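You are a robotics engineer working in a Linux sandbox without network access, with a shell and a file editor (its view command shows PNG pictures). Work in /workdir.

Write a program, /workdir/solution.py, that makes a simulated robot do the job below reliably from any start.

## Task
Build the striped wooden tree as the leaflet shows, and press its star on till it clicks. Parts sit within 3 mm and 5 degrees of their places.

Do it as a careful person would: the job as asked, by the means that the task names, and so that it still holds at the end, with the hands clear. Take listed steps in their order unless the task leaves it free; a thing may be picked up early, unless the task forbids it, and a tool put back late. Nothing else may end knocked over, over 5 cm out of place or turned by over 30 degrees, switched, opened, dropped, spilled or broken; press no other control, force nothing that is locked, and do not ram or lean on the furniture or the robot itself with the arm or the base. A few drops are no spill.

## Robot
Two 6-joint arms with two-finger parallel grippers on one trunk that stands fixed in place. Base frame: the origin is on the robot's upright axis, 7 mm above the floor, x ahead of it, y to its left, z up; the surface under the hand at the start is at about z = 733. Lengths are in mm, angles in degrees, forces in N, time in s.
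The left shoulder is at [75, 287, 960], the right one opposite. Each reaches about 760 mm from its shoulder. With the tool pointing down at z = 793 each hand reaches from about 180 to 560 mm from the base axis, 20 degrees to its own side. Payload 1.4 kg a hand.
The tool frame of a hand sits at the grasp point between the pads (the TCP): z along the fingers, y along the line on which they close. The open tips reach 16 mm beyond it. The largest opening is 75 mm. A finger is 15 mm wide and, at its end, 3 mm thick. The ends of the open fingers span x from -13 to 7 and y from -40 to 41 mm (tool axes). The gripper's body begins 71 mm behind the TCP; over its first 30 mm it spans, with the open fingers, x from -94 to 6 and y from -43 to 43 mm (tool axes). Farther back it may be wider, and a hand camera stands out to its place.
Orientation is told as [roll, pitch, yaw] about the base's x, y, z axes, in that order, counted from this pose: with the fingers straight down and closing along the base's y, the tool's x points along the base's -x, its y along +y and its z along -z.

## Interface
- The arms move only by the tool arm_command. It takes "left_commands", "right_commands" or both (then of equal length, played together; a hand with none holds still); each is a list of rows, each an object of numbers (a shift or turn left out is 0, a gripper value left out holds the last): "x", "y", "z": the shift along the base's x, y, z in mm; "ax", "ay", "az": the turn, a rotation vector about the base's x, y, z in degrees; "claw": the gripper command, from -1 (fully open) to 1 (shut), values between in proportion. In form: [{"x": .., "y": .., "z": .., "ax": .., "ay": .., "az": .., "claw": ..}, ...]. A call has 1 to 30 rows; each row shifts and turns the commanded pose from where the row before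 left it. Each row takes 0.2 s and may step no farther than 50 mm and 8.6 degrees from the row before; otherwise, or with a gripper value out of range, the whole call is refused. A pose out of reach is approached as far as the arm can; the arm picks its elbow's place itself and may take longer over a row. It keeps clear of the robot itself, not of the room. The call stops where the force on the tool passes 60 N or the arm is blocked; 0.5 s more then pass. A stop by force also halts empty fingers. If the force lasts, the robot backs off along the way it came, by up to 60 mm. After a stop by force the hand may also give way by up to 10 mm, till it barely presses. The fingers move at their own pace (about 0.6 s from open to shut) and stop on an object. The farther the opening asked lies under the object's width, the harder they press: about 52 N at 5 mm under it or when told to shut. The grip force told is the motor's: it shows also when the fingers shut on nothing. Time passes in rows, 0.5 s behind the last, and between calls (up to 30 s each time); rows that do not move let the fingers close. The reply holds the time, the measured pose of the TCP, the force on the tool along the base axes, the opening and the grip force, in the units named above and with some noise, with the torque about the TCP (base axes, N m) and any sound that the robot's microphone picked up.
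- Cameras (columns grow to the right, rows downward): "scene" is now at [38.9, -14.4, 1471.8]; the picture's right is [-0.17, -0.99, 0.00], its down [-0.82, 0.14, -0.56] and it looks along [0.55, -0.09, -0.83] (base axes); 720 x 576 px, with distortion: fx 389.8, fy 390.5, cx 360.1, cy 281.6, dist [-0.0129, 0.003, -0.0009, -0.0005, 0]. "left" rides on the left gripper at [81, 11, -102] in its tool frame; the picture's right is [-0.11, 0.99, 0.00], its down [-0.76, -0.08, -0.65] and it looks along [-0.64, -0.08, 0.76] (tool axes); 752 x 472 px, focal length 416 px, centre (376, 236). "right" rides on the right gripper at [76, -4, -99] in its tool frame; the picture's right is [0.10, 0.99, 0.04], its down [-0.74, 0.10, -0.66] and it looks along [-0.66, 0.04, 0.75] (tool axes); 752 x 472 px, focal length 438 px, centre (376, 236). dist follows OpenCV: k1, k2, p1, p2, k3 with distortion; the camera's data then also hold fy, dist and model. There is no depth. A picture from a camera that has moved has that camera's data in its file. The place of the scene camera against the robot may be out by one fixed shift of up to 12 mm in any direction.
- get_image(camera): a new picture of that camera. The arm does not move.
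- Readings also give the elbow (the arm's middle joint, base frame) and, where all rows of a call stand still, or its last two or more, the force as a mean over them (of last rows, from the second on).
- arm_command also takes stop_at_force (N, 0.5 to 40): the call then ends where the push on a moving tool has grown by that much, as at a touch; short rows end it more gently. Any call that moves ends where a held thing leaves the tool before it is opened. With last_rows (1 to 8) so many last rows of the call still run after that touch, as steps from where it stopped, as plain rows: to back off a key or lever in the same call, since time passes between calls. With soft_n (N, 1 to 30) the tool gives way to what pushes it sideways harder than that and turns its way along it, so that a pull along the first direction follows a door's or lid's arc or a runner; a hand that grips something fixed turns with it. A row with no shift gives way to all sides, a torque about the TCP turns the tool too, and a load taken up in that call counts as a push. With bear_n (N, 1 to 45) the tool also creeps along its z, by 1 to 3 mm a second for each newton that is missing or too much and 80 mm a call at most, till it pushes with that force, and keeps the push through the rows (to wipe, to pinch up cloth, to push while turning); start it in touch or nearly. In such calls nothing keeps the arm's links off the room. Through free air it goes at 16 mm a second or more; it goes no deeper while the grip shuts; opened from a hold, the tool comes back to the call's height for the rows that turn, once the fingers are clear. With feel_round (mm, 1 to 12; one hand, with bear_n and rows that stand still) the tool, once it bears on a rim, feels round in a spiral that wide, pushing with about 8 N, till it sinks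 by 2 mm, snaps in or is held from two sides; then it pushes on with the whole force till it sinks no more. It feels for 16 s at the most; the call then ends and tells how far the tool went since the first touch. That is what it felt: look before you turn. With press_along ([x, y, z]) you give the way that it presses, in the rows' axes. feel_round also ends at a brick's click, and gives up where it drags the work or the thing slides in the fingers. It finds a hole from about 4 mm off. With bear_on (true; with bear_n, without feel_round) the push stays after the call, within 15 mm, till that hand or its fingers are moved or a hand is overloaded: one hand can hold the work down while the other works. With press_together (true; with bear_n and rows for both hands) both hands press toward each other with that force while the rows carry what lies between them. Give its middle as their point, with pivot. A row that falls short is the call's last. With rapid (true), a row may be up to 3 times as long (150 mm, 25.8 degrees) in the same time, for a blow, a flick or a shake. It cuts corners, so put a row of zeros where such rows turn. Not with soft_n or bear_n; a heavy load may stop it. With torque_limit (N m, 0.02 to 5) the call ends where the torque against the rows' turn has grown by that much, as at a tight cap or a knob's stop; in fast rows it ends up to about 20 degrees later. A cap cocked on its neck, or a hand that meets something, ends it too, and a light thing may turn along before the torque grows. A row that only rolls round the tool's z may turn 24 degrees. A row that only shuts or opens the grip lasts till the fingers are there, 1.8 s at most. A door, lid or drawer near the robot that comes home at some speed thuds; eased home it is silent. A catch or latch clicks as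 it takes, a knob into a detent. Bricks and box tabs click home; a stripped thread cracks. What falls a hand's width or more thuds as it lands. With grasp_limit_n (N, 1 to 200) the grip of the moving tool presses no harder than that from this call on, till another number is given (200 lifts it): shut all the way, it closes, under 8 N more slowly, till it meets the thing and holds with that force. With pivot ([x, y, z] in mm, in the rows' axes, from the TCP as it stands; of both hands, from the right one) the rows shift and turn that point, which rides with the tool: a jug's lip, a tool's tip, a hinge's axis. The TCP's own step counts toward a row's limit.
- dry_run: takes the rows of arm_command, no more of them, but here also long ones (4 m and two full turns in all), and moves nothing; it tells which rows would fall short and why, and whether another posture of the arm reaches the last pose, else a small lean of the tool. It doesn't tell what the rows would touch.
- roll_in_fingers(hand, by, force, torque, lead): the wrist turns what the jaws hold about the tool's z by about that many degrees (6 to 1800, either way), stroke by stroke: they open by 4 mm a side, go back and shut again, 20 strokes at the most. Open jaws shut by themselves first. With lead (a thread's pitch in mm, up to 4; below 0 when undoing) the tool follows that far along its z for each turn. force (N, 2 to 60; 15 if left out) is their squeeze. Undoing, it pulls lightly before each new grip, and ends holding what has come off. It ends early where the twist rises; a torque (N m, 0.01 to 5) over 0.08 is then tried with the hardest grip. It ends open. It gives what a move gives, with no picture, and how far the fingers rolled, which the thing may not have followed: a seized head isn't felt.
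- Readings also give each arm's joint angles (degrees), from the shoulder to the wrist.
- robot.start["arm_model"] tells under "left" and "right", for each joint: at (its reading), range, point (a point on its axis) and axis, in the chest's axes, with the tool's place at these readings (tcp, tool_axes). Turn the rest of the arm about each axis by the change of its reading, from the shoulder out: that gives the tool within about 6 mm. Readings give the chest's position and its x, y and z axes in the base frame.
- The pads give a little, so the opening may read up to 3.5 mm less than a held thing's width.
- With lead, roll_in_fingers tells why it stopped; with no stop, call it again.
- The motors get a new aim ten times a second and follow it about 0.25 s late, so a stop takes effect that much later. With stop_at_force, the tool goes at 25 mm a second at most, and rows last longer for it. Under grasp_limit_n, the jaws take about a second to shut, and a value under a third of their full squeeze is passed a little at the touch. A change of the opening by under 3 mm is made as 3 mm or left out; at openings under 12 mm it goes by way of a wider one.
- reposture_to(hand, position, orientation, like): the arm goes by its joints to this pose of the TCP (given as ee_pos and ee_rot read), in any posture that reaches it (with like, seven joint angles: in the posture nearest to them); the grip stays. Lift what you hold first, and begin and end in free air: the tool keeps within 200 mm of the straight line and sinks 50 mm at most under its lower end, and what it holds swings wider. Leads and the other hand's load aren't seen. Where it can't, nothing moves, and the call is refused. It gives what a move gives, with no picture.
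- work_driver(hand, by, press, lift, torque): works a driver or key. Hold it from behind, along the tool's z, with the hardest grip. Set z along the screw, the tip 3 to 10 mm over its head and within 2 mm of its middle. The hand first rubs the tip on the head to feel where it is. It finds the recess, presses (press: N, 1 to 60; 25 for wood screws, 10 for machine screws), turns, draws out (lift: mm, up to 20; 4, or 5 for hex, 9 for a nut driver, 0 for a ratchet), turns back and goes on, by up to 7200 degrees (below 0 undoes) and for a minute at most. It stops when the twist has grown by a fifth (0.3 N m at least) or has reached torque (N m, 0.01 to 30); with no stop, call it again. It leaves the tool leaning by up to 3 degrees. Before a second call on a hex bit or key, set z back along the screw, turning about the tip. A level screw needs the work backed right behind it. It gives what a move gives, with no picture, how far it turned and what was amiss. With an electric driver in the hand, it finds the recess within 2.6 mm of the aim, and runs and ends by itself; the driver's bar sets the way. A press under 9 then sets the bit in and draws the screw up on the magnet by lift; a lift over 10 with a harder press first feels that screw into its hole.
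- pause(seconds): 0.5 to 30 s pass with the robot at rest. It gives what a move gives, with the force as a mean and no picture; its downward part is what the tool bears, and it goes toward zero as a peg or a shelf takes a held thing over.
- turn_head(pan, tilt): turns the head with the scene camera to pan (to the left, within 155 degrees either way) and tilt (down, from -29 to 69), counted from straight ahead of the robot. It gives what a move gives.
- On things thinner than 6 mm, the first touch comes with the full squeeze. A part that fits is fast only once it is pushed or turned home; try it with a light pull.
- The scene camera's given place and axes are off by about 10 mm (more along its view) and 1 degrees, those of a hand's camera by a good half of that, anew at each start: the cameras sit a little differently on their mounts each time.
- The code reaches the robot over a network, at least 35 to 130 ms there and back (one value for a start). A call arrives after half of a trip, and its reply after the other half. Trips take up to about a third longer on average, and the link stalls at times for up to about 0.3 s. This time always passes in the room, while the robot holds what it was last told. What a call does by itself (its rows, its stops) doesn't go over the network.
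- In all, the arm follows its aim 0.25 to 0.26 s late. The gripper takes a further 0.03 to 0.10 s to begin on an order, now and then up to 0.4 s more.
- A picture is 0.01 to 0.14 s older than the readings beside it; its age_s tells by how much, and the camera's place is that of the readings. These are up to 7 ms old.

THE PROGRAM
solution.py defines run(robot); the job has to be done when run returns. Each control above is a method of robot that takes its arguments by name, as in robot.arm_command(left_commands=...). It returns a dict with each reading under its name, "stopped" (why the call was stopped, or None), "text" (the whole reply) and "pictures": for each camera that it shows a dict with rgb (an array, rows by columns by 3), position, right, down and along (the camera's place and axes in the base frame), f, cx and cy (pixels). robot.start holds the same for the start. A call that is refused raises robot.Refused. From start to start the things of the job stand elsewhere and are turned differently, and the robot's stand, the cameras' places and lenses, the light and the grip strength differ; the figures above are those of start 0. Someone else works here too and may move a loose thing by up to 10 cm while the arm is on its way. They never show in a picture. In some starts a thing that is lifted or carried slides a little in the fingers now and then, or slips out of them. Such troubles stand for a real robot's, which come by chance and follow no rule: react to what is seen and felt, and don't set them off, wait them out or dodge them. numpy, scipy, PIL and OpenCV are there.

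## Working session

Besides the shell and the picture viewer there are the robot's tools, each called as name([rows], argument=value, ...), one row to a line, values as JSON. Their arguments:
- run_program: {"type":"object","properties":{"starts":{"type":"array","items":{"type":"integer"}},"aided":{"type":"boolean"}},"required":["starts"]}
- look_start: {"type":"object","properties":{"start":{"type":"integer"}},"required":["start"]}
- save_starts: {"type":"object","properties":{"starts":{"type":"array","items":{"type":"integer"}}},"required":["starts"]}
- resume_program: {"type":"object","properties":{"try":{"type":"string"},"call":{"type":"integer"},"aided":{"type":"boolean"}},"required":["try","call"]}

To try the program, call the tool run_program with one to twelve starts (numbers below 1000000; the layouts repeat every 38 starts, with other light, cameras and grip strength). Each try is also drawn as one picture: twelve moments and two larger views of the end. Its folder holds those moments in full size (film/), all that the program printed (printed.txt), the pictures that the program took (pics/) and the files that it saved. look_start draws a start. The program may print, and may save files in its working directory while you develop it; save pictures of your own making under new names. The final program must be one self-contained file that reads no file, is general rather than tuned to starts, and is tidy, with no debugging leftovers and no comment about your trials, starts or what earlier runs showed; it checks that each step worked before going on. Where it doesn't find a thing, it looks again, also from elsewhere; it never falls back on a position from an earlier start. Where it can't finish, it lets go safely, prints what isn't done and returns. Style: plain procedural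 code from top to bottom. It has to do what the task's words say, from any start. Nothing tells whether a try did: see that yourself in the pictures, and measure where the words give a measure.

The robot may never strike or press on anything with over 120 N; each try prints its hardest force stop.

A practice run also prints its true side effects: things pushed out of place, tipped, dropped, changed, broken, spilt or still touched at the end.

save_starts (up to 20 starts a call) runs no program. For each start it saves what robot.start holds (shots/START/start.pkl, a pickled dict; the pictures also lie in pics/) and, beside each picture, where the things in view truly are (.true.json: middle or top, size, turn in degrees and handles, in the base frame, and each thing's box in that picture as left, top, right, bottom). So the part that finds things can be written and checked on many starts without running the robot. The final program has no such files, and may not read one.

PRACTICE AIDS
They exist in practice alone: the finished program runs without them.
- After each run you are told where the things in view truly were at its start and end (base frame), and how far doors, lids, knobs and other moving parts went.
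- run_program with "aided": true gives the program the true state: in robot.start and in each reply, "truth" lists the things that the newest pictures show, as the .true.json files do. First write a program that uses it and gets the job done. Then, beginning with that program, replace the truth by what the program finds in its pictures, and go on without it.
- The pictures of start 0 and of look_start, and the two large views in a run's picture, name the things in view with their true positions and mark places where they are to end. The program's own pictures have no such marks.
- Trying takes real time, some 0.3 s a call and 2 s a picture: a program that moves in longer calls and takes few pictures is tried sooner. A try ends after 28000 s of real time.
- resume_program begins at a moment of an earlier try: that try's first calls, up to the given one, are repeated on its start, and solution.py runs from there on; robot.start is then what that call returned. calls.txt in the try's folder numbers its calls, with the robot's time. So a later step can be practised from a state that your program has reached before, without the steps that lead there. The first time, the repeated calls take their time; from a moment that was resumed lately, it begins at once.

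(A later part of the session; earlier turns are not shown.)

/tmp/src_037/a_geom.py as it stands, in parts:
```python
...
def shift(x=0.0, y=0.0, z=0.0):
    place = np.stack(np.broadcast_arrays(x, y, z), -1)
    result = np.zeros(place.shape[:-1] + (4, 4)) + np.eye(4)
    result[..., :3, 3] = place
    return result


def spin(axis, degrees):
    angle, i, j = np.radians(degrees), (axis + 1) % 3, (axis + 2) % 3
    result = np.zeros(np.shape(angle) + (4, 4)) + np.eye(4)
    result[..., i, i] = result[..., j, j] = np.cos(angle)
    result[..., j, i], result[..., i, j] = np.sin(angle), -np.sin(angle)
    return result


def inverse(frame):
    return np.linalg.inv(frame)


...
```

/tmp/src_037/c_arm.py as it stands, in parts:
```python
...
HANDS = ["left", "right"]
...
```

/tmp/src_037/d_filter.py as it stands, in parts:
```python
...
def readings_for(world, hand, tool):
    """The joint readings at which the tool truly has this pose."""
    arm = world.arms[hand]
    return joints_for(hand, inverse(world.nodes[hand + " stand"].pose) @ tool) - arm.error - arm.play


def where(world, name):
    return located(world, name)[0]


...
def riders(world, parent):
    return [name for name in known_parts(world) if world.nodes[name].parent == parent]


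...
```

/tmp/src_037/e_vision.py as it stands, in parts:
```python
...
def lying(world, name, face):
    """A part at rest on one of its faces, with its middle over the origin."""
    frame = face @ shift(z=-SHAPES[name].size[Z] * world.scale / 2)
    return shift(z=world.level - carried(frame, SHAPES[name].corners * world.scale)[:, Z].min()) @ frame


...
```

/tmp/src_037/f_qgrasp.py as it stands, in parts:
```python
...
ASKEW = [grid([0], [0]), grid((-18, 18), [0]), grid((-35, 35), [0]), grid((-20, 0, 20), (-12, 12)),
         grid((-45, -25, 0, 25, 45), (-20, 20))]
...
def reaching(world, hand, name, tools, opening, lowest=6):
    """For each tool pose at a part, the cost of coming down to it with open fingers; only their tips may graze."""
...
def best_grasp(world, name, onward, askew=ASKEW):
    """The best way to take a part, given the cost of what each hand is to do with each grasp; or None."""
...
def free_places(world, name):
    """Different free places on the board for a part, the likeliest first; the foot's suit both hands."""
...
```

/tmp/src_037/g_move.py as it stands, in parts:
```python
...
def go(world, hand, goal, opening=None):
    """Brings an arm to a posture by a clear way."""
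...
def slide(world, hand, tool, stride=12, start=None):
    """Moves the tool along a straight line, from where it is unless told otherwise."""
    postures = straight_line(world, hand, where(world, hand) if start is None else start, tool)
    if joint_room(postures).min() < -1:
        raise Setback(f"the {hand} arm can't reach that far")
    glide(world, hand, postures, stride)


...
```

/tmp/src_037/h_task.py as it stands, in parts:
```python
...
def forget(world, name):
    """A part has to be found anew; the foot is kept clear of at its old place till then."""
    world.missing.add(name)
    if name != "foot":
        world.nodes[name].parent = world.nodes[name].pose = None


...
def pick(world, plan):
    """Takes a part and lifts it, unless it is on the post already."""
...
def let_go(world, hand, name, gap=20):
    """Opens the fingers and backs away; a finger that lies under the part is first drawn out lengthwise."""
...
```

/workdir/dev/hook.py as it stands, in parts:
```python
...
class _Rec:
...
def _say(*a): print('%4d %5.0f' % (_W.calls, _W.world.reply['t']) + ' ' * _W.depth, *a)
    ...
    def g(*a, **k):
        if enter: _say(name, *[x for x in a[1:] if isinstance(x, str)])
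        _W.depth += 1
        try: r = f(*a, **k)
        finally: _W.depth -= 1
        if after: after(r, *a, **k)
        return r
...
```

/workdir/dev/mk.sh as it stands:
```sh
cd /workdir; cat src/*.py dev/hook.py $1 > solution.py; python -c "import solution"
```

```bash
cd /workdir && cat src/f_plan.py src/f_qgrasp.py
```

```text
# ---------------------------------------------------------------- keeping clear

HOVER, POISE, DIP = 30.0, 7.0, 10.0
BODY_MARGIN = 18
STAR_PUSHES = (18, 25, 32, 39, 46, 52, 57)
MOST_OFFERS, MOST_SETBACKS, MOST_STEPS = 3, 16, 36
REST = {"left": np.array([42.0, -12, 105, 77, 90, 0]), "right": np.array([-42.0, -12, 105, 77, 90, 0])}


class Setback(Exception):
    """A step did not work; the hands are freed, the table is looked over, and the step begins again."""


def box_round(frame, corners):
    return frame @ pose((corners.min(0) + corners.max(0)) / 2), np.ptp(corners, axis=0) / 2


def part_boxes(world, name):
    shape = SHAPES[name]
    return [box_round(where(world, name), body * world.scale)
            for body in (shape.bodies if name == "foot" else [shape.corners])]


def room_boxes(world, table_top):
    """The table, the robot's platform, the leaflet, and whatever lies beyond the board's ends."""
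    deep, wide = BOARD_HALF * world.scale
    board, leaflet = world.board @ shift(z=world.level), deep + 45
    for name in {"foot", next_part(world)} & set(riders(world, None)):  # where a part lies, the leaflet doesn't stand
        leaflet = max(leaflet, carried(inverse(board) @ where(world, name), SHAPES[name].corners)[:, X].max() + 25)
    return [box_round(board, grid((-900, 900), (-1200, 1200), (-300, table_top))), box_round(np.eye(4), PLATFORM),
            box_round(board @ shift(leaflet) @ spin(Y, 20), grid((0, 300), (-350, 350), (0, 290))),
            box_round(board, grid((-80, 400), (wide + 70, wide + 400), (0, 100))),
            box_round(board, grid((-80, 400), (-wide - 70, -wide - 400), (0, 100)))]


def box_gaps(points, box):
    beyond = abs(carried(inverse(box[0]), points)) - box[1]
    return length(np.maximum(beyond, 0)) + np.minimum(beyond.max(-1), 0)


def part_points(world, name):
    """Points along the edges of a part and of what rides on it, in its own frame."""
    points = [np.linspace(a, b, int(length(b - a) / 14) + 2) * world.scale for a, b in SHAPES[name].edges[:, :2]]
    points += [carried(world.nodes[rider].pose, part_points(world, rider)) for rider in riders(world, name)]
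    return np.unique(np.vstack(points).round(1), axis=0)


def least_gaps(frames, on_tool, boxes, overhang, first=0):
    """For each posture, the least gap between boxes and an arm's balls, counted from the given one on."""
    rough, radii = link_balls(frames, ROUGH_HAND)
    result = np.full(len(rough), 60.0)
    for box in boxes:
        near = (box_gaps(rough, box) - radii)[:, first:].min(1) < result + overhang
        if near.any():
            middles, sizes = link_balls([frame[near] for frame in frames], on_tool)
            result[near] = np.minimum(result[near], (box_gaps(middles, box) - sizes)[:, first:].min(1))
    return result


def clearance(world, hand, postures, opening, ignored=(), laden=False, both_arms=True):
    """For each posture, how near the arm (if laden, with what it holds) comes to anything."""
    held = riders(world, hand)
    bare = hand_balls(opening)
    load = [np.pad(carried(world.nodes[name].pose, part_points(world, name)), ((0, 0), (0, 1)))
            for name in held if laden]
    ignored = [*ignored, *held, *(rider for name in held for rider in riders(world, name))]
    boxes = room_boxes(world, -8 if "table" in ignored else 0)
    boxes += [box for name in known_parts(world) if name not in ignored for box in part_boxes(world, name)]
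    gaps = [least_gaps(true_links(world, hand, postures), np.vstack([bare, CAMERA_BALLS + [0, 0, 0, 8], *load]),
                       boxes, 200 if load else 25)]
    # The robot keeps clear of itself by its readings, and with a margin.
    frames = links(hand, postures)
    body = [box_round(np.eye(4), corners) for corners in (PLATFORM, MAST, SHOULDER[hand] + ARM_BASE)]
    gaps.append(least_gaps(frames, bare, body, 25, 4) - world.body_margin)
    if both_arms:
        middles, radii = link_balls(frames, ROUGH_HAND)
        others = link_balls(links(OTHER[hand], world.arms[OTHER[hand]].joints), ROUGH_HAND)[0]
        gaps.append((length(middles[:, :, None] - others) - radii[:, None] - radii).min((1, 2)) - 10)
    return np.min(gaps, 0)


def strides(postures, others):
    """Roughly how far the hand travels between postures."""
    return length((postures - others) * [7, 7, 6, 4, 3, 2])


def stations_for(world, hand, ends):
    """The two ends of a way, and postures by which the arm may get clear of them."""
    stations = [ends]
    for end, tool in zip(ends, true_links(world, hand, ends)[-1]):
        ways = grid((0, 50, -50, -130), (0, 50, 110, 185, 215, 260))[1:]
        for back in (unit(tool[:2, 3] - SHOULDER[hand][:2]), -unit(tool[:2, X])):
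            stations.append(readings_for(world, hand, shift(*np.outer(back, ways[:, 0]), ways[:, 1]) @ tool))
        stations += [[[end[0], *high, roll] for roll in (0, end[5])] for high in ((-12, 90, 75, 90), (-30, 100, 65, 90))]
        stations.append(end + np.pad(grid((-8, 8), (-10, -25)), ((0, 0), (0, 4))))
    return np.vstack(stations)


def clear_way(world, hand, stations, gaps, margin):
    """The shortest way by stations from the first to the second that keeps a margin between its ends; or None."""
    usable = np.r_[True, True, (gaps[2:] > margin / 2) & (joint_room(stations[2:]) > 3)]
    stations, checked = stations[usable], set()
    costs = strides(stations[:, None], stations) + 60
    if riders(world, hand):  # carry low and over the board
        places = carried(inverse(world.board), true_links(world, hand, stations)[-1][:, :3, 3])
        costs += 3 * length(np.maximum(abs(places) - [*BOARD_HALF - 40, places[:2, Z].max()], 0))
    while True:
        total, before = dijkstra(costs, indices=1, return_predecessors=True)
        if np.isinf(total[0]):
            return None
        path = [0]
        while path[-1] != 1:
            path.append(before[path[-1]])
        for i, j in [leg for leg in zip(path, path[1:]) if leg not in checked]:
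            postures = np.linspace(stations[i], stations[j], int(costs[i, j] / min(18, 2 * margin)))
            wanted = (np.minimum(gaps[:2], 0.6 * gaps[:2]) - 1 + 0.08 * strides(postures[:, None], stations[:2])).min(1)
            if (clearance(world, hand, postures, world.arms[hand].opening, laden=True) < np.minimum(wanted, margin)).any():
                costs[i, j] = costs[j, i] = np.inf
                break
            checked.add((i, j))
        else:
            return stations[path[1:]]


def route(world, hand, goal):
    """Postures that lead from where the arm is to the goal, as well clear of everything as may be."""
    stations = stations_for(world, hand, np.array([world.arms[hand].joints, goal]))
    gaps = clearance(world, hand, stations, world.arms[hand].opening, laden=True)
    if gaps[1] < -5 or joint_room(goal) < 0:
        raise Setback(f"the {hand} arm has no room where it is to go")
    for margin in (25, 12, 4):
        way = clear_way(world, hand, stations, gaps, margin)
        if way is not None:
            return way
    raise Setback(f"the {hand} arm has no clear way")


def viewpoint(world, hand, target, heading, tilt, distance, through=25.0, freedom=180):
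    """A posture from which the hand's camera sees the target past its fingers, about as wished."""
    lens = world.nodes[hand + " camera"].pose[:3, 3]
    turn, lean, zoom = grid(range(-180, 180, 12), (-25, -15, -7, 0, 7, 15, 25), (0.85, 1, 1.2, 1.4, 1.7)).T
    seen = lens + np.outer(distance * zoom, unit(np.array([0, 0, through]) - lens))
    tools = pose(target) @ spin(Z, heading + turn) @ spin(Y, -tilt - lean) @ DOWN @ shift(*-seen.T)
    postures = readings_for(world, hand, tools)
    costs = abs(turn) / 30 + abs(lean) / 10 + abs(zoom - 1) * 5 + cramp(world, hand, postures, WIDEST, 15, 40)
    sight = np.linspace(target, carried(tools, lens[None])[:, 0], 15, axis=1)
    past_platform = box_gaps(sight, box_round(np.eye(4), PLATFORM)).min(1)
    costs += np.maximum(abs(turn) - freedom, 0) / 3 + 6 * ramp(past_platform, 70, 0)
    if not np.isfinite(costs.min()):
        raise Setback(f"the {hand} hand finds no place to look from")
    return postures[costs.argmin()]


def cramp(world, hand, postures, opening, least, ample, **options):
    """A cost for postures near their joints' limits or near things; infinite where they won't do."""
    room = joint_room(postures)
    costs = np.full(len(postures), np.inf)
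    if (room > 4).any():
        gaps = clearance(world, hand, postures[room > 4], opening, **options)
        costs[room > 4] = np.where(gaps > least, 3 * ramp(gaps, ample, least) ** 2, np.inf)
    costs += world.dice.uniform(0, min(world.setbacks, 3), len(costs))  # after a setback, try it another way
    return costs + ramp(room, 12, 4) + 3 * ramp(postures[:, 2], 65, 32) ** 2


# ---------------------------------------------------------------- choosing grasps and places

# Turns and leans by which the hand may meet a part askew, the mildest first.
ASKEW = [grid([0], [0]), grid((-18, 18), [0]), grid((-35, 35), [0]), grid((-20, 0, 20), (-12, 12)),
         grid((-45, -25, 0, 25, 45), (-20, 20))]
HOPELESS = 60


def upright(world, name):
    return tilt_of(where(world, name)) < 35


def loose_parts(world):
    return [name for name in ORDER if name in riders(world, None)]


def next_part(world):
    return next((name for name in ORDER if name not in riders(world, "foot")), None)


def grasps_for(world, name, turn=0, lean=0):
    """Poses of the tool in a part's frame, with the pads at two of the faces that stand upright."""
    top = where(world, name)[Z, :3]
    top = np.sign(top) * (abs(top) == abs(top).max())
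    along = np.eye(3)[Z if top[X] or (name == "star" and top[Y]) else X]
    axes = np.c_[along, np.cross(top, along), top]
    long, _, high = abs(SHAPES[name].size @ axes) * world.scale
    resting = pose((0, 0, SHAPES[name].size[Z] * world.scale / 2), axes) @ shift(z=-high / 2)
    sides, tilts = (0, 180), (-28, -20, -10, 0, 10, 20, 28, 35, 41, 46)
    if name == "foot":
        sides, spots, tilts, height = (0, 90, 180, 270), [0], (0, 15, 30, 45, 60), high - 20
    elif name == "star" and top[Z]:
        spots, height = [0], STAR_MIDDLE * world.scale - 2
    elif name == "star":  # lying flat, it is taken in the notches under its arms
        spots, tilts, height = [-7], (10, 20, 25, 30, 35, 41), 10.5
    elif name == "trunk":
        sides, spots, tilts, height = (0, 90, 180, 270), (-10, 0, 10), tilts + (50, 53), high - 4
    else:
        spots = np.linspace(-1, 1, 5) * max(long / 2 - 20 - abs(turn) / 3, 4)
        height = 12.5 if top[Z] > 0 else high - 1.5
    side, spot, tilt = grid(sides, spots, tilts).T
    spot = spot * np.where(side % 180, 0.5, np.cos(np.radians(side)))
    return (resting @ spin(Z, side) @ shift(spot, 0, height + abs(lean) / 5) @ spin(Z, turn) @ spin(X, lean)
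            @ spin(Y, -tilt) @ DOWN @ shift(z=-8))


def grip_width(world, name, grasp):
    """How wide a part is between the pads."""
    size = {"foot": [13.5, 6.6, 0], "star": [STAR_WAIST, STAR_THICKNESS, 0]}.get(name, SHAPES[name].size)
    return np.take(size, abs(grasp[..., :3, Y]).argmax(-1)) * world.scale


def clear_opening(world, name, grasps, gap):
    """The opening at which the fingers can leave a part; held by its waist, the star's arms are in their way."""
    by_the_waist = name == "star" and (abs(grasps[..., X, Y]) > 0.7).any()
    return WIDEST if by_the_waist else grip_width(world, name, grasps).max() + gap


def seat_of(world, name):
    """The height at which a part sits on the foot."""
    stack = sum(SHAPES[lower].size[Z] for lower in ORDER[:ORDER.index(name)])
    return world.scale * (PLATE_HEIGHT + stack + STAR_GAP * (name == "star"))


def lowest_hold(world, hand, name, grasps):
    """How far down the post a part can be led before the post's top would meet the hand."""
    balls = hand_balls(WIDEST)
    middles, radii = carried(grasps, balls[:, :3]), balls[:, 3]
    over = (abs(middles[..., X]) < 12 + radii) & (abs(middles[..., Y]) < 9 + radii)
    roof = np.where(over, middles[..., Z] - radii, np.inf).min(-1)
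    return np.maximum(seat_of(world, name), POST_TOP * world.scale - roof + 3)


def softness(hand, postures):
    """How far the tool's command has to lead for each newton with which it pushes down."""
    pushing = postures + lead_for(hand, postures, (0, 0, 0), (0, 0, -1))
    return length((links(hand, pushing)[-1] - links(hand, postures)[-1])[:, :3, 3])


def threading(world, hand, name, grasps):
    """For each way round and each grasp, the cost of leading the part down the post, and of pressing the star."""
    low = lowest_hold(world, hand, name, grasps)
    costs = np.tile(((low - seat_of(world, name)) / 25) ** 1.5, (2, 1))
    for way, height in itertools.product((0, 1), (POST_TOP * world.scale + HOVER, low)):
        postures = readings_for(world, hand, where(world, "foot") @ shift(z=height) @ spin(Z, 180 * way) @ grasps)
        costs[way] += cramp(world, hand, postures, 45, 2, 8, ignored=["foot", name] + riders(world, "foot"), both_arms=False)
        if name == "star":
            costs[way] += 0.6 * np.maximum(softness(hand, postures) - 4.5, 0)
    return np.where((grasps[:, Z, Z] < -0.4) & (abs(grasps[:, Z, Y]) < 0.1), costs, np.inf)


def backed_off(tool, distance=65):
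    """Where the tool waits over a grasp."""
    return shift(*np.moveaxis(distance * unit([0, 0, 2] - tool[..., :3, Z]), -1, 0)) @ tool


def reaching(world, hand, name, tools, opening, lowest=6):
    """For each tool pose at a part, the cost of coming down to it with open fingers; only their tips may graze."""
    balls = hand_balls(opening)
    heights = carried(tools, balls[:, :3])[..., Z] - balls[:, 3] - world.level
    costs = np.where(heights[:, balls[:, Z] < -20].min(1) > lowest, 0, np.inf)
    for distance, least, ample, share in ((0, 3, 14, 1), (32, 3, 14, 0.1), (65, 6, 20, 1)):
        usable = np.isfinite(costs)
        postures = readings_for(world, hand, backed_off(tools[usable], distance))
        costs[usable] += share * cramp(world, hand, postures, opening, least, ample, both_arms=False,
                                       ignored=[name, "table"])
    return costs


def swings_free(world, name, approaches, grasps):
    """Whether a part that is met askew touches nothing as the closing fingers turn it square."""
    frame, steps = where(world, name), [step_between(np.eye(4), swing) for swing in approaches @ inverse(grasps)]
    return np.all([free_room(world, name, np.array([nudged(frame, share * step) for step in steps]))[0] > 4
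                   for share in (0.4, 0.8, 1.15)], 0)


def best_grasp(world, name, onward, askew=ASKEW):
    """The best way to take a part, given the cost of what each hand is to do with each grasp; or None."""
    grasps = grasps_for(world, name)
    after = {hand: onward(hand, grasps) for hand in HANDS}
    for level, slants in enumerate(askew):
        plans = []
        for hand, (turn, lean) in itertools.product(HANDS, slants):
            usable = np.flatnonzero(np.isfinite(after[hand]))
            if len(usable):
                approaches = grasps_for(world, name, turn, lean)[usable]
                openings = np.minimum(grip_width(world, name, grasps[usable]) + 20 + abs(turn) / 2, WIDEST)
                costs = reaching(world, hand, name, where(world, name) @ approaches, openings.max())
                costs += after[hand][usable] + 3 * level
                if level and np.isfinite(costs).any():
                    costs[~swings_free(world, name, approaches, grasps[usable])] = np.inf
                i = costs.argmin()
                plans.append(SimpleNamespace(name=name, hand=hand, grasp=approaches[i], opening=openings[i],
                                             width=grip_width(world, name, grasps[usable[i]]), cost=costs[i]))
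        if any(np.isfinite(plan.cost) for plan in plans):
            return min(plans, key=lambda plan: plan.cost)
    return None


def direct_grasp(world, name):
    """A way to take a part so that it can go straight onto the post."""
    return best_grasp(world, name, lambda hand, grasps: threading(world, hand, name, grasps).min(0), ASKEW[:1])


def effort(world, name):
    """How hard it is to get a part from where it lies onto the post."""
    plan = direct_grasp(world, name) or best_grasp(world, name, lambda _, grasps: np.where(grasps[:, Z, Z] < -0.55, 15, 40))
    return plan.cost if plan else HOPELESS


def free_room(world, name, places):
    """For each place of a part, how far it would lie from the other things and from the board's rim."""
    points = part_points(world, name)
    points = points[points[:, Z] < 70]
    rim = (BOARD_HALF * world.scale - abs(carried(inverse(world.board) @ places, points)[..., :2])).min((1, 2))
    if name == "foot":
        points = np.vstack([points, part_points(world, SLATS[0]) + [0, 0, seat_of(world, SLATS[0])]])
    boxes = [box for other in known_parts(world) if other not in [name] + riders(world, name)
             for box in part_boxes(world, other)]
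    if world.peg is not None:
        boxes.append(box_round(world.board @ world.peg, grid((-24, 24), (-24, 24), (0, 10))))
    gaps = [box_gaps(carried(places, points), box).min(1) for box in boxes]
    return np.min(gaps + [np.full(len(places), 200)], 0), rim


def free_places(world, name):
    """Different free places on the board for a part, the likeliest first; the foot's suit both hands."""
    if name == "foot":
        x, y, yaw = grid(range(300, 531, 10), range(-120, 121, 10), range(-36, 37, 12)).T
        reach = np.hypot(x - SHOULDER["left"][X], abs(y) + SHOULDER["left"][Y])
        costs = np.maximum(reach - 440, 0) / 30 + ramp(x, 360, 300) + abs(yaw) / 20
    else:
        x, y, side, yaw = grid(range(270, 581, 20), range(-460, 461, 20), (-1, 1), (-30, 0, 30)).T
        away = np.c_[x - SHOULDER["left"][X], y - side * SHOULDER["left"][Y]]
        costs = abs(length(away) - 410) / 60 + abs(yaw) / 40 + length(np.c_[x, y] - where(world, name)[:2, 3]) / 200
        yaw = yaw + np.degrees(np.arctan2(away[:, Y], away[:, X]))
    places = shift(x, y, world.level) @ spin(Z, yaw)
    gaps, rim = free_room(world, name, places)
    costs = np.where((gaps > 9) & (rim > 5), costs + 4 * ramp(gaps, 55, 9) ** 2, np.inf)
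    chosen = []
    while len(chosen) < 14 and np.isfinite(costs.min()):
        i = costs.argmin()
        chosen.append(i)
        costs[np.hypot(np.hypot(x - x[i], y - y[i]), yaw - yaw[i]) < (40 if name == "foot" else 70)] = np.inf
    return places[chosen]


def effort_after(world, name, place):
    """The effort that a part at this place leaves: for the foot that of the whole tree, else of the next steps."""
    future = copy.copy(world)
    future.nodes = copy.deepcopy(world.nodes)
    future.nodes[name].parent, future.nodes[name].pose = None, place
    if name != "foot":
        return sum(effort(future, part) for part in loose_parts(future) if part in (name, next_part(world)))
    total = 0
    for part in ORDER:
        total += effort(future, part) if part in loose_parts(future) else 0
        future.nodes[part].parent, future.nodes[part].pose = "foot", shift(z=seat_of(world, part))
    return total


def places_for(world, name):
    """Places for a part, each with its cost."""
    places = free_places(world, name)
    costs = np.arange(len(places)) / 3
    if name == "star":  # it may also be laid flat, with its top toward the robot
        flat = places @ shift(z=-world.level) @ spin(Z, -90) @ lying(world, name, spin(X, 90))
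        roomy = free_room(world, name, flat)[0] > 9
        places, costs = np.vstack([places, flat[roomy]]), np.r_[costs, costs[roomy] + 10]
    return places, costs + [effort_after(world, name, place) for place in places]


def slants_for(name, grasps):
    """The slants at which a part may be let go, each with its cost for each grasp.

    A block that can't be set upright is let go on an edge, so that it tips over one face further."""
    if name in SLATS:
        needed = np.select([grasps[:, Z, Z] > 0.6, abs(grasps[:, Z, Y]) > 0.7], [113, 36], 0)
        return [(spin(X, roll), np.where(needed == abs(roll), 6 * abs(grasps[:, X, Z]) * (needed > 0), np.inf))
                for roll in {*needed, *-needed}]
    on_edge = {"trunk": [*spin(X, [31, -31, 149, -149]), *spin(Y, [41, -41, 139, -139])],
               "star": spin(X, [6, -6]), "foot": []}[name]
    return [(np.eye(4), np.zeros(len(grasps)))] + [(slant, np.full(len(grasps), 5.0)) for slant in on_edge]


def setting_down(world, hand, name, grasps, places, costs):
    """For each grasp, the least cost of setting a part down and the part's pose then."""
    poses, totals = [], []
    for (place, cost), way, (slant, extra) in itertools.product(zip(places, costs), (0, 180), slants_for(name, grasps)):
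        poses.append(place @ spin(Z, way) @ shift(z=-world.level) @ lying(world, name, slant))
        tools = poses[-1] @ grasps
        totals.append(np.where(tools[:, Z, Z] < -0.25, cost + extra, np.inf))
        usable = np.isfinite(totals[-1])
        if usable.any():
            gap, lowest = (6, 1) if tilt_of(slant) else (14, 6)
            opening = clear_opening(world, name, grasps[usable], gap)
            totals[-1][usable] += reaching(world, hand, name, tools[usable], opening, lowest)
    if not poses:
        raise Setback(f"there is no free place for the {name} part")
    return np.min(totals, 0), np.array(poses)[np.argmin(totals, 0)]


def moving_grasp(world, name, places):
    """A way to take a part so that it can be set down at one of the places."""
    return best_grasp(world, name, lambda hand, grasps: setting_down(world, hand, name, grasps, *places)[0])
```

```bash
cd /workdir && cat src/c_arm.py src/d_filter.py src/g_move.py; cat dev/hook.py
```

```text
# ---------------------------------------------------------------- the arms' geometry

HANDS = ["left", "right"]
OTHER = {"left": "right", "right": "left"}
SHOULDER = {"left": np.array([60.0, 300, 960]), "right": np.array([60.0, -300, 960])}
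# For each joint: its place on the link before, its axis, its sense and its reading when unturned.
CHAIN = [((0, 0, 0), Z, 1, 0), ((20, 0, 0), Y, 1, 0), ((0, 0, 264), Y, 1, 90),
         ((245, 0, 60), Y, 1, 90), ((0, 0, -74), X, -1, 90), ((0, 0, 0), Z, -1, 0)]
WRIST = np.array([-44, 0, -166.3])
DOWN = pose(axes=np.diag([-1.0, 1, -1]))
LOWEST, HIGHEST = np.array([-148, -88, 28, -88, 2, -118]), np.array([148, 118, 175, 88, 178, 118])
STIFFNESS = np.array([80, 80, 80, 10, 10, 10])  # N m for each radian
PLATFORM = grid((-150, 150), (-420, 420), (798, 848))
MAST = grid((-150, 45), (-55, 55), (848, 1550))
ARM_BASE = grid((-50, 65), (-80, 80), (-112, 20))
WIDEST = 75.0
# Sections of a finger, from its root to its tip: z, least x, greatest x and thickness, in tool axes.
FINGER = np.array([[-71, -94, 6, 25], [-52, -90, 6, 25], [-34, -49, 6, 16.5],
                   [-12.5, -30, 6, 7.5], [9, -11, 6, 3.7], [15.5, -6, 6, 2.5]])


def links(hand, joints):
    """The frames of the six joints and of the tool, for one posture or for many."""
    frames = [shift(*SHOULDER[hand])]
    for i, (place, axis, sense, zero) in enumerate(CHAIN):
        frames.append(frames[-1] @ pose(place) @ spin(axis, sense * (joints[..., i] - zero)))
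    return frames[1:] + [frames[-1] @ pose(WRIST) @ DOWN]


def joint_twists(frames):
    return np.array([sense * twists(frame)[:, 3 + axis] for frame, (_, axis, sense, _) in zip(frames, CHAIN)]).T


def joints_for(hand, tool):
    """The posture for a tool pose (or for many); out of reach, the elbow comes out beyond its limit."""
    wrist = tool[..., :3, 3] + tool[..., :3, :3] @ WRIST - SHOULDER[hand]
    swing = np.degrees(np.arctan2(wrist[..., Y], wrist[..., X]))
    axes = spin(Z, -swing) @ tool @ DOWN
    pitch = np.arctan2(axes[..., 0, 2], axes[..., 2, 2])
    lean = np.arcsin(np.clip(axes[..., 1, 2], -1, 1))
    roll = np.arctan2(axes[..., 1, 0], axes[..., 1, 1])
    out, up = length(wrist[..., :2]) + 74 * np.sin(pitch) - 20, wrist[..., Z] + 74 * np.cos(pitch)
    upper, lower = 264, np.hypot(245, 60)
    bend = np.arccos(np.clip((out ** 2 + up ** 2 - upper ** 2 - lower ** 2) / (2 * upper * lower), -1, 1))
    shoulder = np.arctan2(out, up) - np.arctan2(lower * np.sin(bend), upper + lower * np.cos(bend))
    elbow = bend + np.arctan2(60, 245)
    return np.degrees(np.stack(
        [np.radians(swing), shoulder, elbow, pitch - shoulder - elbow + np.pi, np.pi / 2 + lean, -roll], -1))


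def joint_room(joints):
    return np.minimum(joints - LOWEST, HIGHEST - joints).min(-1)


def row_of_balls(first, last, radius, count):
    return np.c_[np.linspace(first, last, count), np.full(count, radius)]


# Balls (x, y, z, radius) that cover the arm, each set with the number of the frame that carries it.
LINK_BALLS = [(1, row_of_balls((0, 0, 44), (0, 0, 264), 46, 6)),
              (2, row_of_balls((50, 0, 55), (245, 0, 60), 40, 6)),
              (3, row_of_balls((62, 0, -72), (0, 0, -65), 44, 3)),
              (6, row_of_balls((-44, 0, -160), (-44, 0, -110), 36, 3))]
CAMERA_BALLS = row_of_balls((87, -7, -110), (87, 7, -110), 20, 2)
ROUGH_HAND = np.array([[-20, 0, -25, 50], [-44, -25, -75, 60], [-44, 25, -75, 60], [25, 0, -112, 25],
                       [78, 0, -105, 38]], float)


def link_balls(frames, on_tool):
    """Middles and radii of the balls on an arm's links, and of further ones on its tool."""
    sets = LINK_BALLS + [(6, on_tool)]
    return (np.concatenate([carried(frames[i], balls[:, :3]) for i, balls in sets], -2),
            np.concatenate([balls[:, 3] for _, balls in sets]))


def hand_balls(opening):
    """Small balls that cover the fingers, the gripper's body and the camera, in tool axes."""
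    balls = []
    for z in np.linspace(14.5, -60, 11):
        low, high, thick = (np.interp(z, FINGER[:, 0], FINGER[:, i]) for i in (1, 2, 3))
        ys = opening / 2 + np.array([1, thick - 1])
        balls.append(grid(np.linspace(low + 1, high - 1, int((high - low) / 14) + 2), np.r_[ys, -ys], [z], [1]))
    balls.append(grid(np.linspace(-85, -3, 8), np.linspace(-33, 33, 7), [-72], [9]))
    balls.append(grid(np.linspace(-80, -8, 4), np.linspace(-30, 30, 3), [-84], [17]))
    return np.vstack(balls + [row_of_balls((-10, 0, -115), (88, 0, -111), 8, 8), CAMERA_BALLS])


def hand_bodies(opening):
    """Convex pieces of the fingers and of the gripper's body, in tool axes."""
    bodies = [grid((-94, 6), (-43, 43), (-101, -71)), grid((-10, 6), (-opening / 2, 36 - opening / 2), (-71, -64))]
    for side in (-1, 1):
        sections = [grid((low, high), (side * opening / 2, side * (opening / 2 + thick)), [z])
                    for z, low, high, thick in FINGER]
        bodies += [np.vstack(pair) for pair in zip(sections, sections[1:])]
    return bodies


# ---------------------------------------------------------------- what is known, and how well

SCALE, LEVEL = 0, 1
PLAY = np.array([0.1, 0.12, 0.15, 0.25, 0.25, 0.25])


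def read_pose(reply, hand):
    axes = Rotation.from_euler("xyz", reply[hand + "_ee_rot"], degrees=True).as_matrix()
    return pose(reply[hand + "_ee_pos"], axes) @ DOWN


def given_pose(shot):
    left, _, right = np.linalg.svd(np.c_[shot["right"], shot["down"], shot["along"]])
    return pose(shot["position"], left @ right)


def new_world(robot):
    """The filter's state: the kit's scale (in percent), the board's level, the arms, cameras and parts."""
    world = SimpleNamespace(robot=robot, reply=robot.start, scale=1.0, level=745.0, board=None, peg=None,
                            head=np.eye(4), arms={}, nodes={}, greys={}, colours=dict(COLOURS),
                            missing=set(PARTS), doubted=set(), offered=None, offers=0, calibrated=False, stand=None,
                            clicked=False, setbacks=0, body_margin=BODY_MARGIN, dice=np.random.default_rng(0))
    spread = [3.0, 10.0]

    def slots(values):
        spread.extend(values)
        return np.arange(len(spread) - 6, len(spread))

    world.nodes["scene camera"] = SimpleNamespace(parent="head", pose=np.eye(4), at=slots([10, 10, 14, 1, 1, 1]))
    for hand in HANDS:
        tool = read_pose(robot.start, hand)
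        bracket = inverse(tool) @ given_pose(robot.start["pictures"][hand])
        world.arms[hand] = SimpleNamespace(
            joints=joints_for(hand, tool), aim=tool, bracket=bracket, opening=robot.start[hand + "_grip_width"],
            error=np.zeros(6), error_at=slots([0.6, 0.6, 0.9, 2.5, 2.5, 2.5]), play=np.zeros(6), play_at=slots(PLAY),
            drag=DRAG.copy(), stickiness=np.ones((2, 6)), finger_fits=0, adrift=False)
        world.nodes[hand + " camera"] = SimpleNamespace(parent=hand, pose=bracket, at=slots([4, 4, 8, 0.5, 0.5, 0.5]))
        world.nodes[hand + " stand"] = SimpleNamespace(parent=None, pose=np.eye(4), at=slots([12, 12, 8] + [0.02] * 3))
    for name in PARTS:
        world.nodes[name] = SimpleNamespace(parent=None, pose=None, at=slots([1] * 6))
    world.cov = np.diag(np.square(spread))
    for hand in HANDS:
        near_reading = np.diag([1 / 7.0 ** 2] * 3 + [0] * 4)
        absorb(world, None, hand, SimpleNamespace(frame=where(world, hand), scale=1, curvature=near_reading, gradient=0))
    return world


def located(world, name):
    """The pose of a hand, camera or part, and how it shifts and turns with each entry of the state."""
    if name in HANDS:
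        arm = world.arms[name]
        frames, slope = true_links(world, name, arm.joints), located(world, name + " stand")[1]
        slope[:, arm.error_at] = slope[:, arm.play_at] = joint_twists(frames)
        return frames[-1], slope
    if name in world.nodes:
        node = world.nodes[name]
        frame, slope = located(world, node.parent)
        slope[:, node.at] = twists(frame @ node.pose)
        return frame @ node.pose, slope
    return (world.head if name == "head" else np.eye(4)), np.zeros((6, len(world.cov)))


def true_links(world, hand, joints):
    """Where an arm's links truly are at these joint readings."""
    arm = world.arms[hand]
    return [world.nodes[hand + " stand"].pose @ frame for frame in links(hand, joints + arm.error + arm.play)]


def readings_for(world, hand, tool):
    """The joint readings at which the tool truly has this pose."""
    arm = world.arms[hand]
    return joints_for(hand, inverse(world.nodes[hand + " stand"].pose) @ tool) - arm.error - arm.play


def where(world, name):
    return located(world, name)[0]


def seen_from(world, viewer, name):
    """The pose of one thing in the frame of another, and its slope in the thing's own axes."""
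    (base, base_slope), (frame, slope) = located(world, viewer), located(world, name)
    return inverse(base) @ frame, twists(inverse(frame)) @ (slope - base_slope)


def known_parts(world):
    return [name for name in PARTS if world.nodes[name].pose is not None]


def riders(world, parent):
    return [name for name in known_parts(world) if world.nodes[name].parent == parent]


def correct(world, change):
    world.scale *= 1 + change[SCALE] / 100
    world.level += change[LEVEL]
    for arm in world.arms.values():
        arm.error, arm.play = arm.error + change[arm.error_at], arm.play + change[arm.play_at]
    for node in world.nodes.values():
        if node.pose is not None:
            node.pose = nudged(node.pose, change[node.at])


def absorb(world, viewer, name, fit):
    """Takes in a measured pose and scale, given with the curvature and gradient of their cost."""
    total = np.zeros(len(world.cov))
    for _ in range(3):
        frame, slope = seen_from(world, viewer, name)
        slope = np.vstack([slope, np.eye(len(total))[SCALE]])
        gap = np.r_[step_between(frame, fit.frame), 100 * (fit.scale / world.scale - 1)] + slope @ total
        gain = world.cov @ slope.T @ inverse(np.eye(7) + fit.curvature @ slope @ world.cov @ slope.T)
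        change = gain @ (fit.curvature @ gap - fit.gradient) - total
        correct(world, change)
        total += change
    world.cov = world.cov - gain @ fit.curvature @ slope @ world.cov
    world.cov = (world.cov + world.cov.T) / 2


def restate(world, at, slope):
    """Replaces some entries of the state by a linear function of the whole."""
    change = np.eye(len(world.cov))
    change[at] = slope
    world.cov = change @ world.cov @ change.T


def loosen(world, name, spread, axes=np.eye(4)):
    """Adds doubt about a part's pose: three shifts and three turns along the given axes."""
    own = np.kron(np.eye(2), where(world, name)[:3, :3].T @ axes[:3, :3]) * spread
    at = world.nodes[name].at
    world.cov[np.ix_(at, at)] += own @ own.T


def hand_over(world, name, parent):
    """Lets a part ride on a hand, or on nothing, from where it is now."""
    node = world.nodes[name]
    frame, slope = seen_from(world, parent, name)
    node.parent, node.pose = parent, frame
    restate(world, node.at, slope)


def assume(world, name, parent, frame, spread):
    """Forgets a part's pose and takes a new one; without a parent, its height goes with the board's."""
    node = world.nodes[name]
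    node.parent, node.pose = parent, frame
    slope = np.zeros((6, len(world.cov)))
    if parent is None:
        slope[:3, LEVEL] = frame[Z, :3]
    elif parent == "foot":
        slope[Z, SCALE] = frame[Z, 3] / 100
    restate(world, node.at, slope)
    loosen(world, name, spread, where(world, parent))


def note_joints(world, hand, joints):
    """Takes new joint readings; the farther the arm went, the less is known of its play."""
    arm = world.arms[hand]
    kept = np.exp(-length(joints - arm.joints) / 40)
    arm.joints, arm.play = joints, arm.play * kept
    world.cov[arm.play_at] *= kept
    world.cov[:, arm.play_at] *= kept
    world.cov[arm.play_at, arm.play_at] += (1 - kept ** 2) * PLAY ** 2
    world.cov[arm.error_at, arm.error_at] += (1 - kept ** 2) * (PLAY / 8) ** 2


# ---------------------------------------------------------------- moving soft arms

# How far each joint trails its command while it slides, and how far a short push must lead to move it at all:
# the first row for falling angles, the second for rising ones. Both are learnt further on the way.
DRAG = np.array([[-0.4, -1.2, -1.0, -1.0, -1.0, -0.9], [0.4, 0.7, 0.6, 1.0, 1.0, 0.9]])
STICK = np.array([[-0.4, -1.6, -1.3, -1.0, -0.8, -0.6], [0.4, 1.3, 1.0, 1.0, 0.8, 0.6]])
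PUSH_YIELD = np.array([0.55, 0.8, 0.8, 0.75, 0.75, 0.75])
JOINTS = np.arange(6)


def take_in(world, reply):
    world.reply = reply
    world.clicked |= world.offered == "star" and any(sound in str(reply.get("heard")) for sound in ("snap", "click"))
    for hand, arm in world.arms.items():
        note_joints(world, hand, joints_for(hand, read_pose(reply, hand)))
        arm.opening = reply[hand + "_grip_width"]


def lead_for(hand, postures, point, force):
    """How far the joints' commands must lead so that a point on the tool pushes with a force (N, base axes)."""
    frames = links(hand, postures)
    place = (frames[-1] @ pose(point))[..., :3, 3]
    torques = [sense * (np.cross(frame[..., :3, axis], place - frame[..., :3, 3]) * force).sum(-1)
               for frame, (_, axis, sense, _) in zip(frames, CHAIN)]
    return np.degrees(np.stack(torques, -1) / 1000 / STIFFNESS)


def regain_aim(world, hand):
    """After a row fell short, the commanded pose is known only roughly; this sets it to the measured one."""
    arm, reply = world.arms[hand], world.reply
    with contextlib.suppress(world.robot.Refused):
        take_in(world, world.robot.reposture_to(hand=hand, position=reply[hand + "_ee_pos"],
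                                                orientation=reply[hand + "_ee_rot"], like=reply[hand + "_joint angles"]))
        arm.aim, arm.adrift = read_pose(reply, hand), False


def off_platform(world, hand, tools):
    """Commanded poses, shifted ahead where their lead would bring them too near the robot's platform."""
    balls = hand_balls(world.arms[hand].opening)
    gaps = box_gaps(carried(tools, balls[:, :3]), box_round(np.eye(4), PLATFORM)) - balls[:, 3]
    return shift(np.maximum(world.body_margin - 1 - gaps.min(1), 0)) @ tools


def send(world, hand, aims, opening=None):
    """Commands one posture to a row, bearing the weight of what is held. A call that ends early is a setback."""
    arm, aims, rows = world.arms[hand], np.array(aims), []
    if arm.adrift:
        regain_aim(world, hand)
    for name in [part for held in riders(world, hand) for part in [held] + riders(world, held)]:
        aims = aims + lead_for(hand, aims, seen_from(world, hand, name)[0][:3, 3], [0, 0, SHAPES[name].weight])
    for tool in off_platform(world, hand, links(hand, aims)[-1]):
        way, arm.aim = way_between(arm.aim, tool), tool
        count = int(max(length(way[:3]) / 48, length(way[3:]) / 8.3)) + 1
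        rows += [dict(zip(("x", "y", "z", "ax", "ay", "az"), (way / count).tolist())) for _ in range(count)]
    if opening is not None:
        rows[0]["claw"] = float(np.clip(1 - 2 * opening / WIDEST, -1, 1))
    for first in range(0, len(rows), 30):
        take_in(world, world.robot.arm_command(**{hand + "_commands": rows[first:first + 30]}))
        if world.reply["stopped"]:
            for each in HANDS:
                world.arms[each].aim = read_pose(world.reply, each)
            raise Setback(world.reply["stopped"].split(";")[0])
        if "out of reach" in world.reply["text"]:
            arm.aim, arm.adrift = read_pose(world.reply, hand), True
            world.body_margin += 3
            raise Setback(f"the {hand} arm fell short")


def slack(arm):
    """The command at which no joint is pulled either way."""
    return arm.joints + DRAG.mean(0)


def set_fingers(world, hand, opening):
    send(world, hand, [slack(world.arms[hand])] * 4, opening)


def glide(world, hand, postures, stride):
    """Moves through postures with a soft start and stop, leading each joint by its friction."""
    arm = world.arms[hand]
    postures = np.vstack([arm.joints, postures])
    gone = np.r_[0, np.cumsum(strides(postures[1:], postures[:-1]))]
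    shares = (1 - np.cos(np.linspace(0, np.pi, int(gone[-1] / stride + gone[-1] ** 0.5 / 6) + 3))) / 2
    path = np.array([np.interp(shares * gone[-1], gone, angles) for angles in postures.T]).T
    ahead = path[np.minimum(np.arange(len(path) - 1) + 2, len(path) - 1)] - path[np.maximum(np.arange(len(path) - 1) - 1, 0)]
    rising = (ahead > 0).astype(int)
    moving = ramp(abs(ahead), 0.02, 0.15)
    aims = path[1:] + moving * arm.drag[rising, JOINTS] + (1 - moving) * DRAG.mean(0)
    send(world, hand, np.vstack([aims, aims[-1]]))
    arm.drag[rising[-1], JOINTS] += 0.2 * np.clip(path[-1] - arm.joints, -0.6, 0.6) * (abs(path[-1] - path[0]) > 3)


def go(world, hand, goal, opening=None):
    """Brings an arm to a posture by a clear way."""
    if opening is not None and abs(world.arms[hand].opening - opening) > 3:
        set_fingers(world, hand, opening)
    if strides(world.arms[hand].joints, goal) > 15:
        for station in route(world, hand, goal):
            glide(world, hand, station, 35 if riders(world, hand) else 50)


def straight_line(world, hand, start, end):
    step = step_between(start, end)
    return readings_for(world, hand, np.array([nudged(start, step * share) for share in np.linspace(0.1, 1, 10)]))


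def slide(world, hand, tool, stride=12, start=None):
    """Moves the tool along a straight line, from where it is unless told otherwise."""
    postures = straight_line(world, hand, where(world, hand) if start is None else start, tool)
    if joint_room(postures).min() < -1:
        raise Setback(f"the {hand} arm can't reach that far")
    glide(world, hand, postures, stride)


def back_off(world, hand):
    """Lifts the open fingers away from a part, as straight as the joints allow."""
    postures = straight_line(world, hand, where(world, hand), backed_off(where(world, hand), 45))
    glide(world, hand, np.clip(postures, LOWEST + 2, HIGHEST - 2), 12)


def push_joints(world, hand, wanted):
    """Turns joints by small angles with one short push."""
    arm = world.arms[hand]
    before, rising, moving = arm.joints, (wanted > 0).astype(int), abs(wanted) > 0.04
    aim = np.where(moving, before + (STICK * arm.stickiness)[rising, JOINTS] + wanted / PUSH_YIELD, slack(arm))
    send(world, hand, [aim, aim, slack(arm) + wanted + 0.3 * moving * (DRAG - DRAG.mean(0))[rising, JOINTS]])
    if "leant on" in world.reply["text"]:
        raise Setback(f"the {hand} arm touches something")
    short = np.zeros((2, 6))
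    short[rising, JOINTS] = moving * np.clip(before + wanted - arm.joints, -0.4, 0.4)
    arm.stickiness = np.clip(arm.stickiness + 0.6 * short / STICK, 0.3, 2.5)


def settle(world, hand, name, goal, tolerance):
    """Nudges the hand, or the part it holds, to a pose; the two big joints stick, so they are spared if possible."""
    arm, tolerance = world.arms[hand], np.asarray(tolerance)
    stickiness = arm.stickiness
    for _ in range(10):
        frame = where(world, name)
        miss = way_between(frame, goal) / tolerance
        if abs(miss).max() < 1:
            return True
        effect = twists(pose(-frame[:3, 3])) @ joint_twists(true_links(world, hand, arm.joints))
        effect /= tolerance[:, None]
        for used in ([1, 0, 0, 1, 1, 1], [1, 1, 0, 1, 1, 1], [1, 0, 1, 1, 1, 1], [1] * 6):
            wanted = np.linalg.lstsq(np.vstack([effect * used, 0.15 * np.eye(6)]), np.pad(miss, (0, 6)), rcond=None)[0]
            if abs(miss - effect @ wanted).max() < 0.85:
                break
        push_joints(world, hand, np.clip(wanted, -3, 3))
    arm.stickiness = np.minimum(arm.stickiness, stickiness + 0.25)  # something other than friction may be in the way
    return False


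# ======== development harness (not part of the final program)
import sys, pickle, traceback, time
np.set_printoptions(precision=1, suppress=True, linewidth=200)
_W = SimpleNamespace(world=None, depth=0, calls=0, fits={}, views=[], keep=False)
class _Rec:
    def __init__(s, r): s.r = r; s.start = r.start; s.Refused = r.Refused; s.f = open('rec.pkl', 'wb'); s.put('start', {}, r.start)
    def put(s, n, k, v):
        v = dict(v); v['pictures'] = {c: {a: b for a, b in p.items() if a != 'rgb'} for c, p in (v.get('pictures') or {}).items()}
        pickle.dump((n, k, v), s.f); s.f.flush()
    def __getattr__(s, n):
        def f(**k):
            v = getattr(s.r, n)(**k); s.put(n, k, v); _W.calls += 1; return v
        return f
def _say(*a): print('%4d %5.0f' % (_W.calls, _W.world.reply['t']) + ' ' * _W.depth, *a)
def _wrap(name, after=None, enter=True):
    if name not in globals(): return
    f = globals()[name]
    def g(*a, **k):
        if enter: _say(name, *[x for x in a[1:] if isinstance(x, str)])
        _W.depth += 1
        try: r = f(*a, **k)
        finally: _W.depth -= 1
        if after: after(r, *a, **k)
        return r
    globals()[name] = g
def _nw(r, *a): _W.world = r
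_wrap('new_world', _nw, False)
def _fp(r, w, v, n, *a): _W.fits[n] = r; _W.view = v
_wrap('fit_part', _fp, False)
def _lk(v, w, c, *a):
    held = [n for h in HANDS for n in riders(w, h) if n != 'foot']
    rel = ''
    if held and 'foot' in known_parts(w):
        e = way_between(over_post(w, held[0], POST_TOP * w.scale), where(w, held[0]))
        rel = 'inhand %s' % step_between(np.eye(4), inverse(w.nodes[held[0]].pose))[:3] + (' post %s' % e if length(e[:2]) < 30 else '')
    _say('look', c, sum(map(bool, v.seen.values())), ' '.join('%s%s:%.2f/%.0f' % ('' if v.seen.get(n) else '!', n, f.support, f.surprise) for n, f in _W.fits.items() if f and (not v.seen.get(n) or n in held)), rel)
    if _W.keep and _W.keep(_W.calls):
        im = draw(w, v, _W.fits); im = im if c == 'scene' else im[::-1, ::-1].copy()
        cv2.putText(im, '%d %s' % (_W.calls, c), (5, 22), 0, .8, (0, 255, 255), 2); _W.views.append(im)
    _W.fits = {}
_wrap('look', _lk, False)
def _se(r, w, v, n, *a): _W.fits = {}; (_W.calls > 8 or not r) and _say('search', v.camera, n, r, (where(w, n)[:3, 3], round(float(yaw_of(where(w, n)))), round(float(tilt_of(where(w, n))))) if r else '')
_wrap('search', _se, False)
def _st(r, w, h, n, g, t): _say('settled', n, r, way_between(g, where(w, n)))
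_wrap('settle', _st, False)
def _sl(r, w, h, g, *a, **k): _say('slid', way_between(g, where(w, h)), 'F', w.reply[h + '_force'])
_wrap('slide', _sl, False)
def _sf(r, w, h, o, *a): o < 70 and _say('fingers', round(float(o)), w.arms[h].opening, w.reply[h + '_finger_force'])
_wrap('set_fingers', _sf, False)
def _ti(r, w, L):
    ex = [(k, v) for k, v in L.items() if not k.startswith(('left_', 'right_', 'chest', 'head', 'left joints', 'right joints')) and not k.startswith('stopped ') and k not in ('stops so far', 't', 'text', 'truth', 'pictures') and v is not None]
    if ex: _say('>>>', ex)
_wrap('take_in', _ti, False)
for _n in 'calibrate approach put_down move drag make_way thread line_up dip press_home let_go forget scan lead_down inspect_tree wiggle'.split(): _wrap(_n)
def _si(s, m): Exception.__init__(s, m); _say('SETBACK', m)
Setback.__init__ = _si
_run = run
def run(robot):
    out = sys.stdout; sys.stdout = open('out.txt', 'w', buffering=1)
    try: _run(_Rec(robot))
    except Exception: traceback.print_exc(file=sys.stdout)
    sys.stdout = out
    print(open('out.txt').read().splitlines()[-1][:200])
```

```bash
cd /workdir && cat > dev/x_flip.py <<'EOF'
# turns some slats upside down first, then runs the whole job
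_adv = advance
_stage = {}
def advance(w, name):
    if name in ('green', 'cream', 'pink') and _stage.get(name, 0) < 2 and name not in w.missing and w.stand is not None and not any(riders(w, x) for x in HANDS):
        k = _stage.get(name, 0)
        rng = np.random.default_rng(int(abs(w.robot.start['left_ee_pos'][0]) * 10) + k)
        rolls = (66, -66) if k == 0 else (146, -146)
        places = free_places(w, name)
        poses = np.array([p @ spin(Z, way) @ shift(z=-w.level) @ lying(w, name, spin(X, r)) for p in places for way in (0, 180) for r in rolls])
        def costs(h, g):
            T = poses @ g
            c = np.where(T[:, Z, Z] < -0.25, 0.0, np.inf); u = np.isfinite(c)
            if u.any(): c[u] += reaching(w, h, name, T[u], 30, 1)
            return c
        plan = best_grasp(w, name, lambda h, G: np.array([costs(h, g).min() + 6 * abs(g[X, Z]) if abs(g[X, Z]) < .2 else np.inf for g in G]), ASKEW[:1])
        if plan:
            pick(w, plan); h = plan.hand; g = inverse(w.nodes[name].pose)
            c = costs(h, g) + rng.random(len(poses)) * 2
            _stage[name] = k + 1
            if np.isfinite(c.min()):
                P = poses[c.argmin()]
                go(w, h, readings_for(w, h, shift(z=45) @ P @ g)); slide(w, h, shift(z=3) @ P @ g, 8); let_go(w, h, name, 14); forget(w, name); _say('=== DROPPED', name, k)
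            return
        _stage[name] = 2; _say('=== NO DROP', name, k)
    return _adv(w, name)
EOF
sh dev/mk.sh dev/x_flip.py; cat dev/sum.sh dev/log.sh
```

```text
# usage: sum.sh 028 : setbacks and odd events of each try of a run
for d in /workdir/runs/$1_*; do echo "== ${d##*/}"; W=${W:-110} sh /workdir/dev/log.sh ${d##*/} | grep 'SETB\|>>>\|Error\|drag\|scan\|inspect\|===' | grep -v ">>> \[('stopped\|>>> \[('[a-z]* hand out\|'snap'" | sed 's/^\( *[0-9]*\) *[0-9]* */\1 /; s/SETBACK /! /' | head -${N:-16}; done
grep -v '^  File\|^    [a-z~]\|^     *[~^]\|^Traceback' /workdir/runs/$1/out.txt | cut -c1-${W:-190}
```

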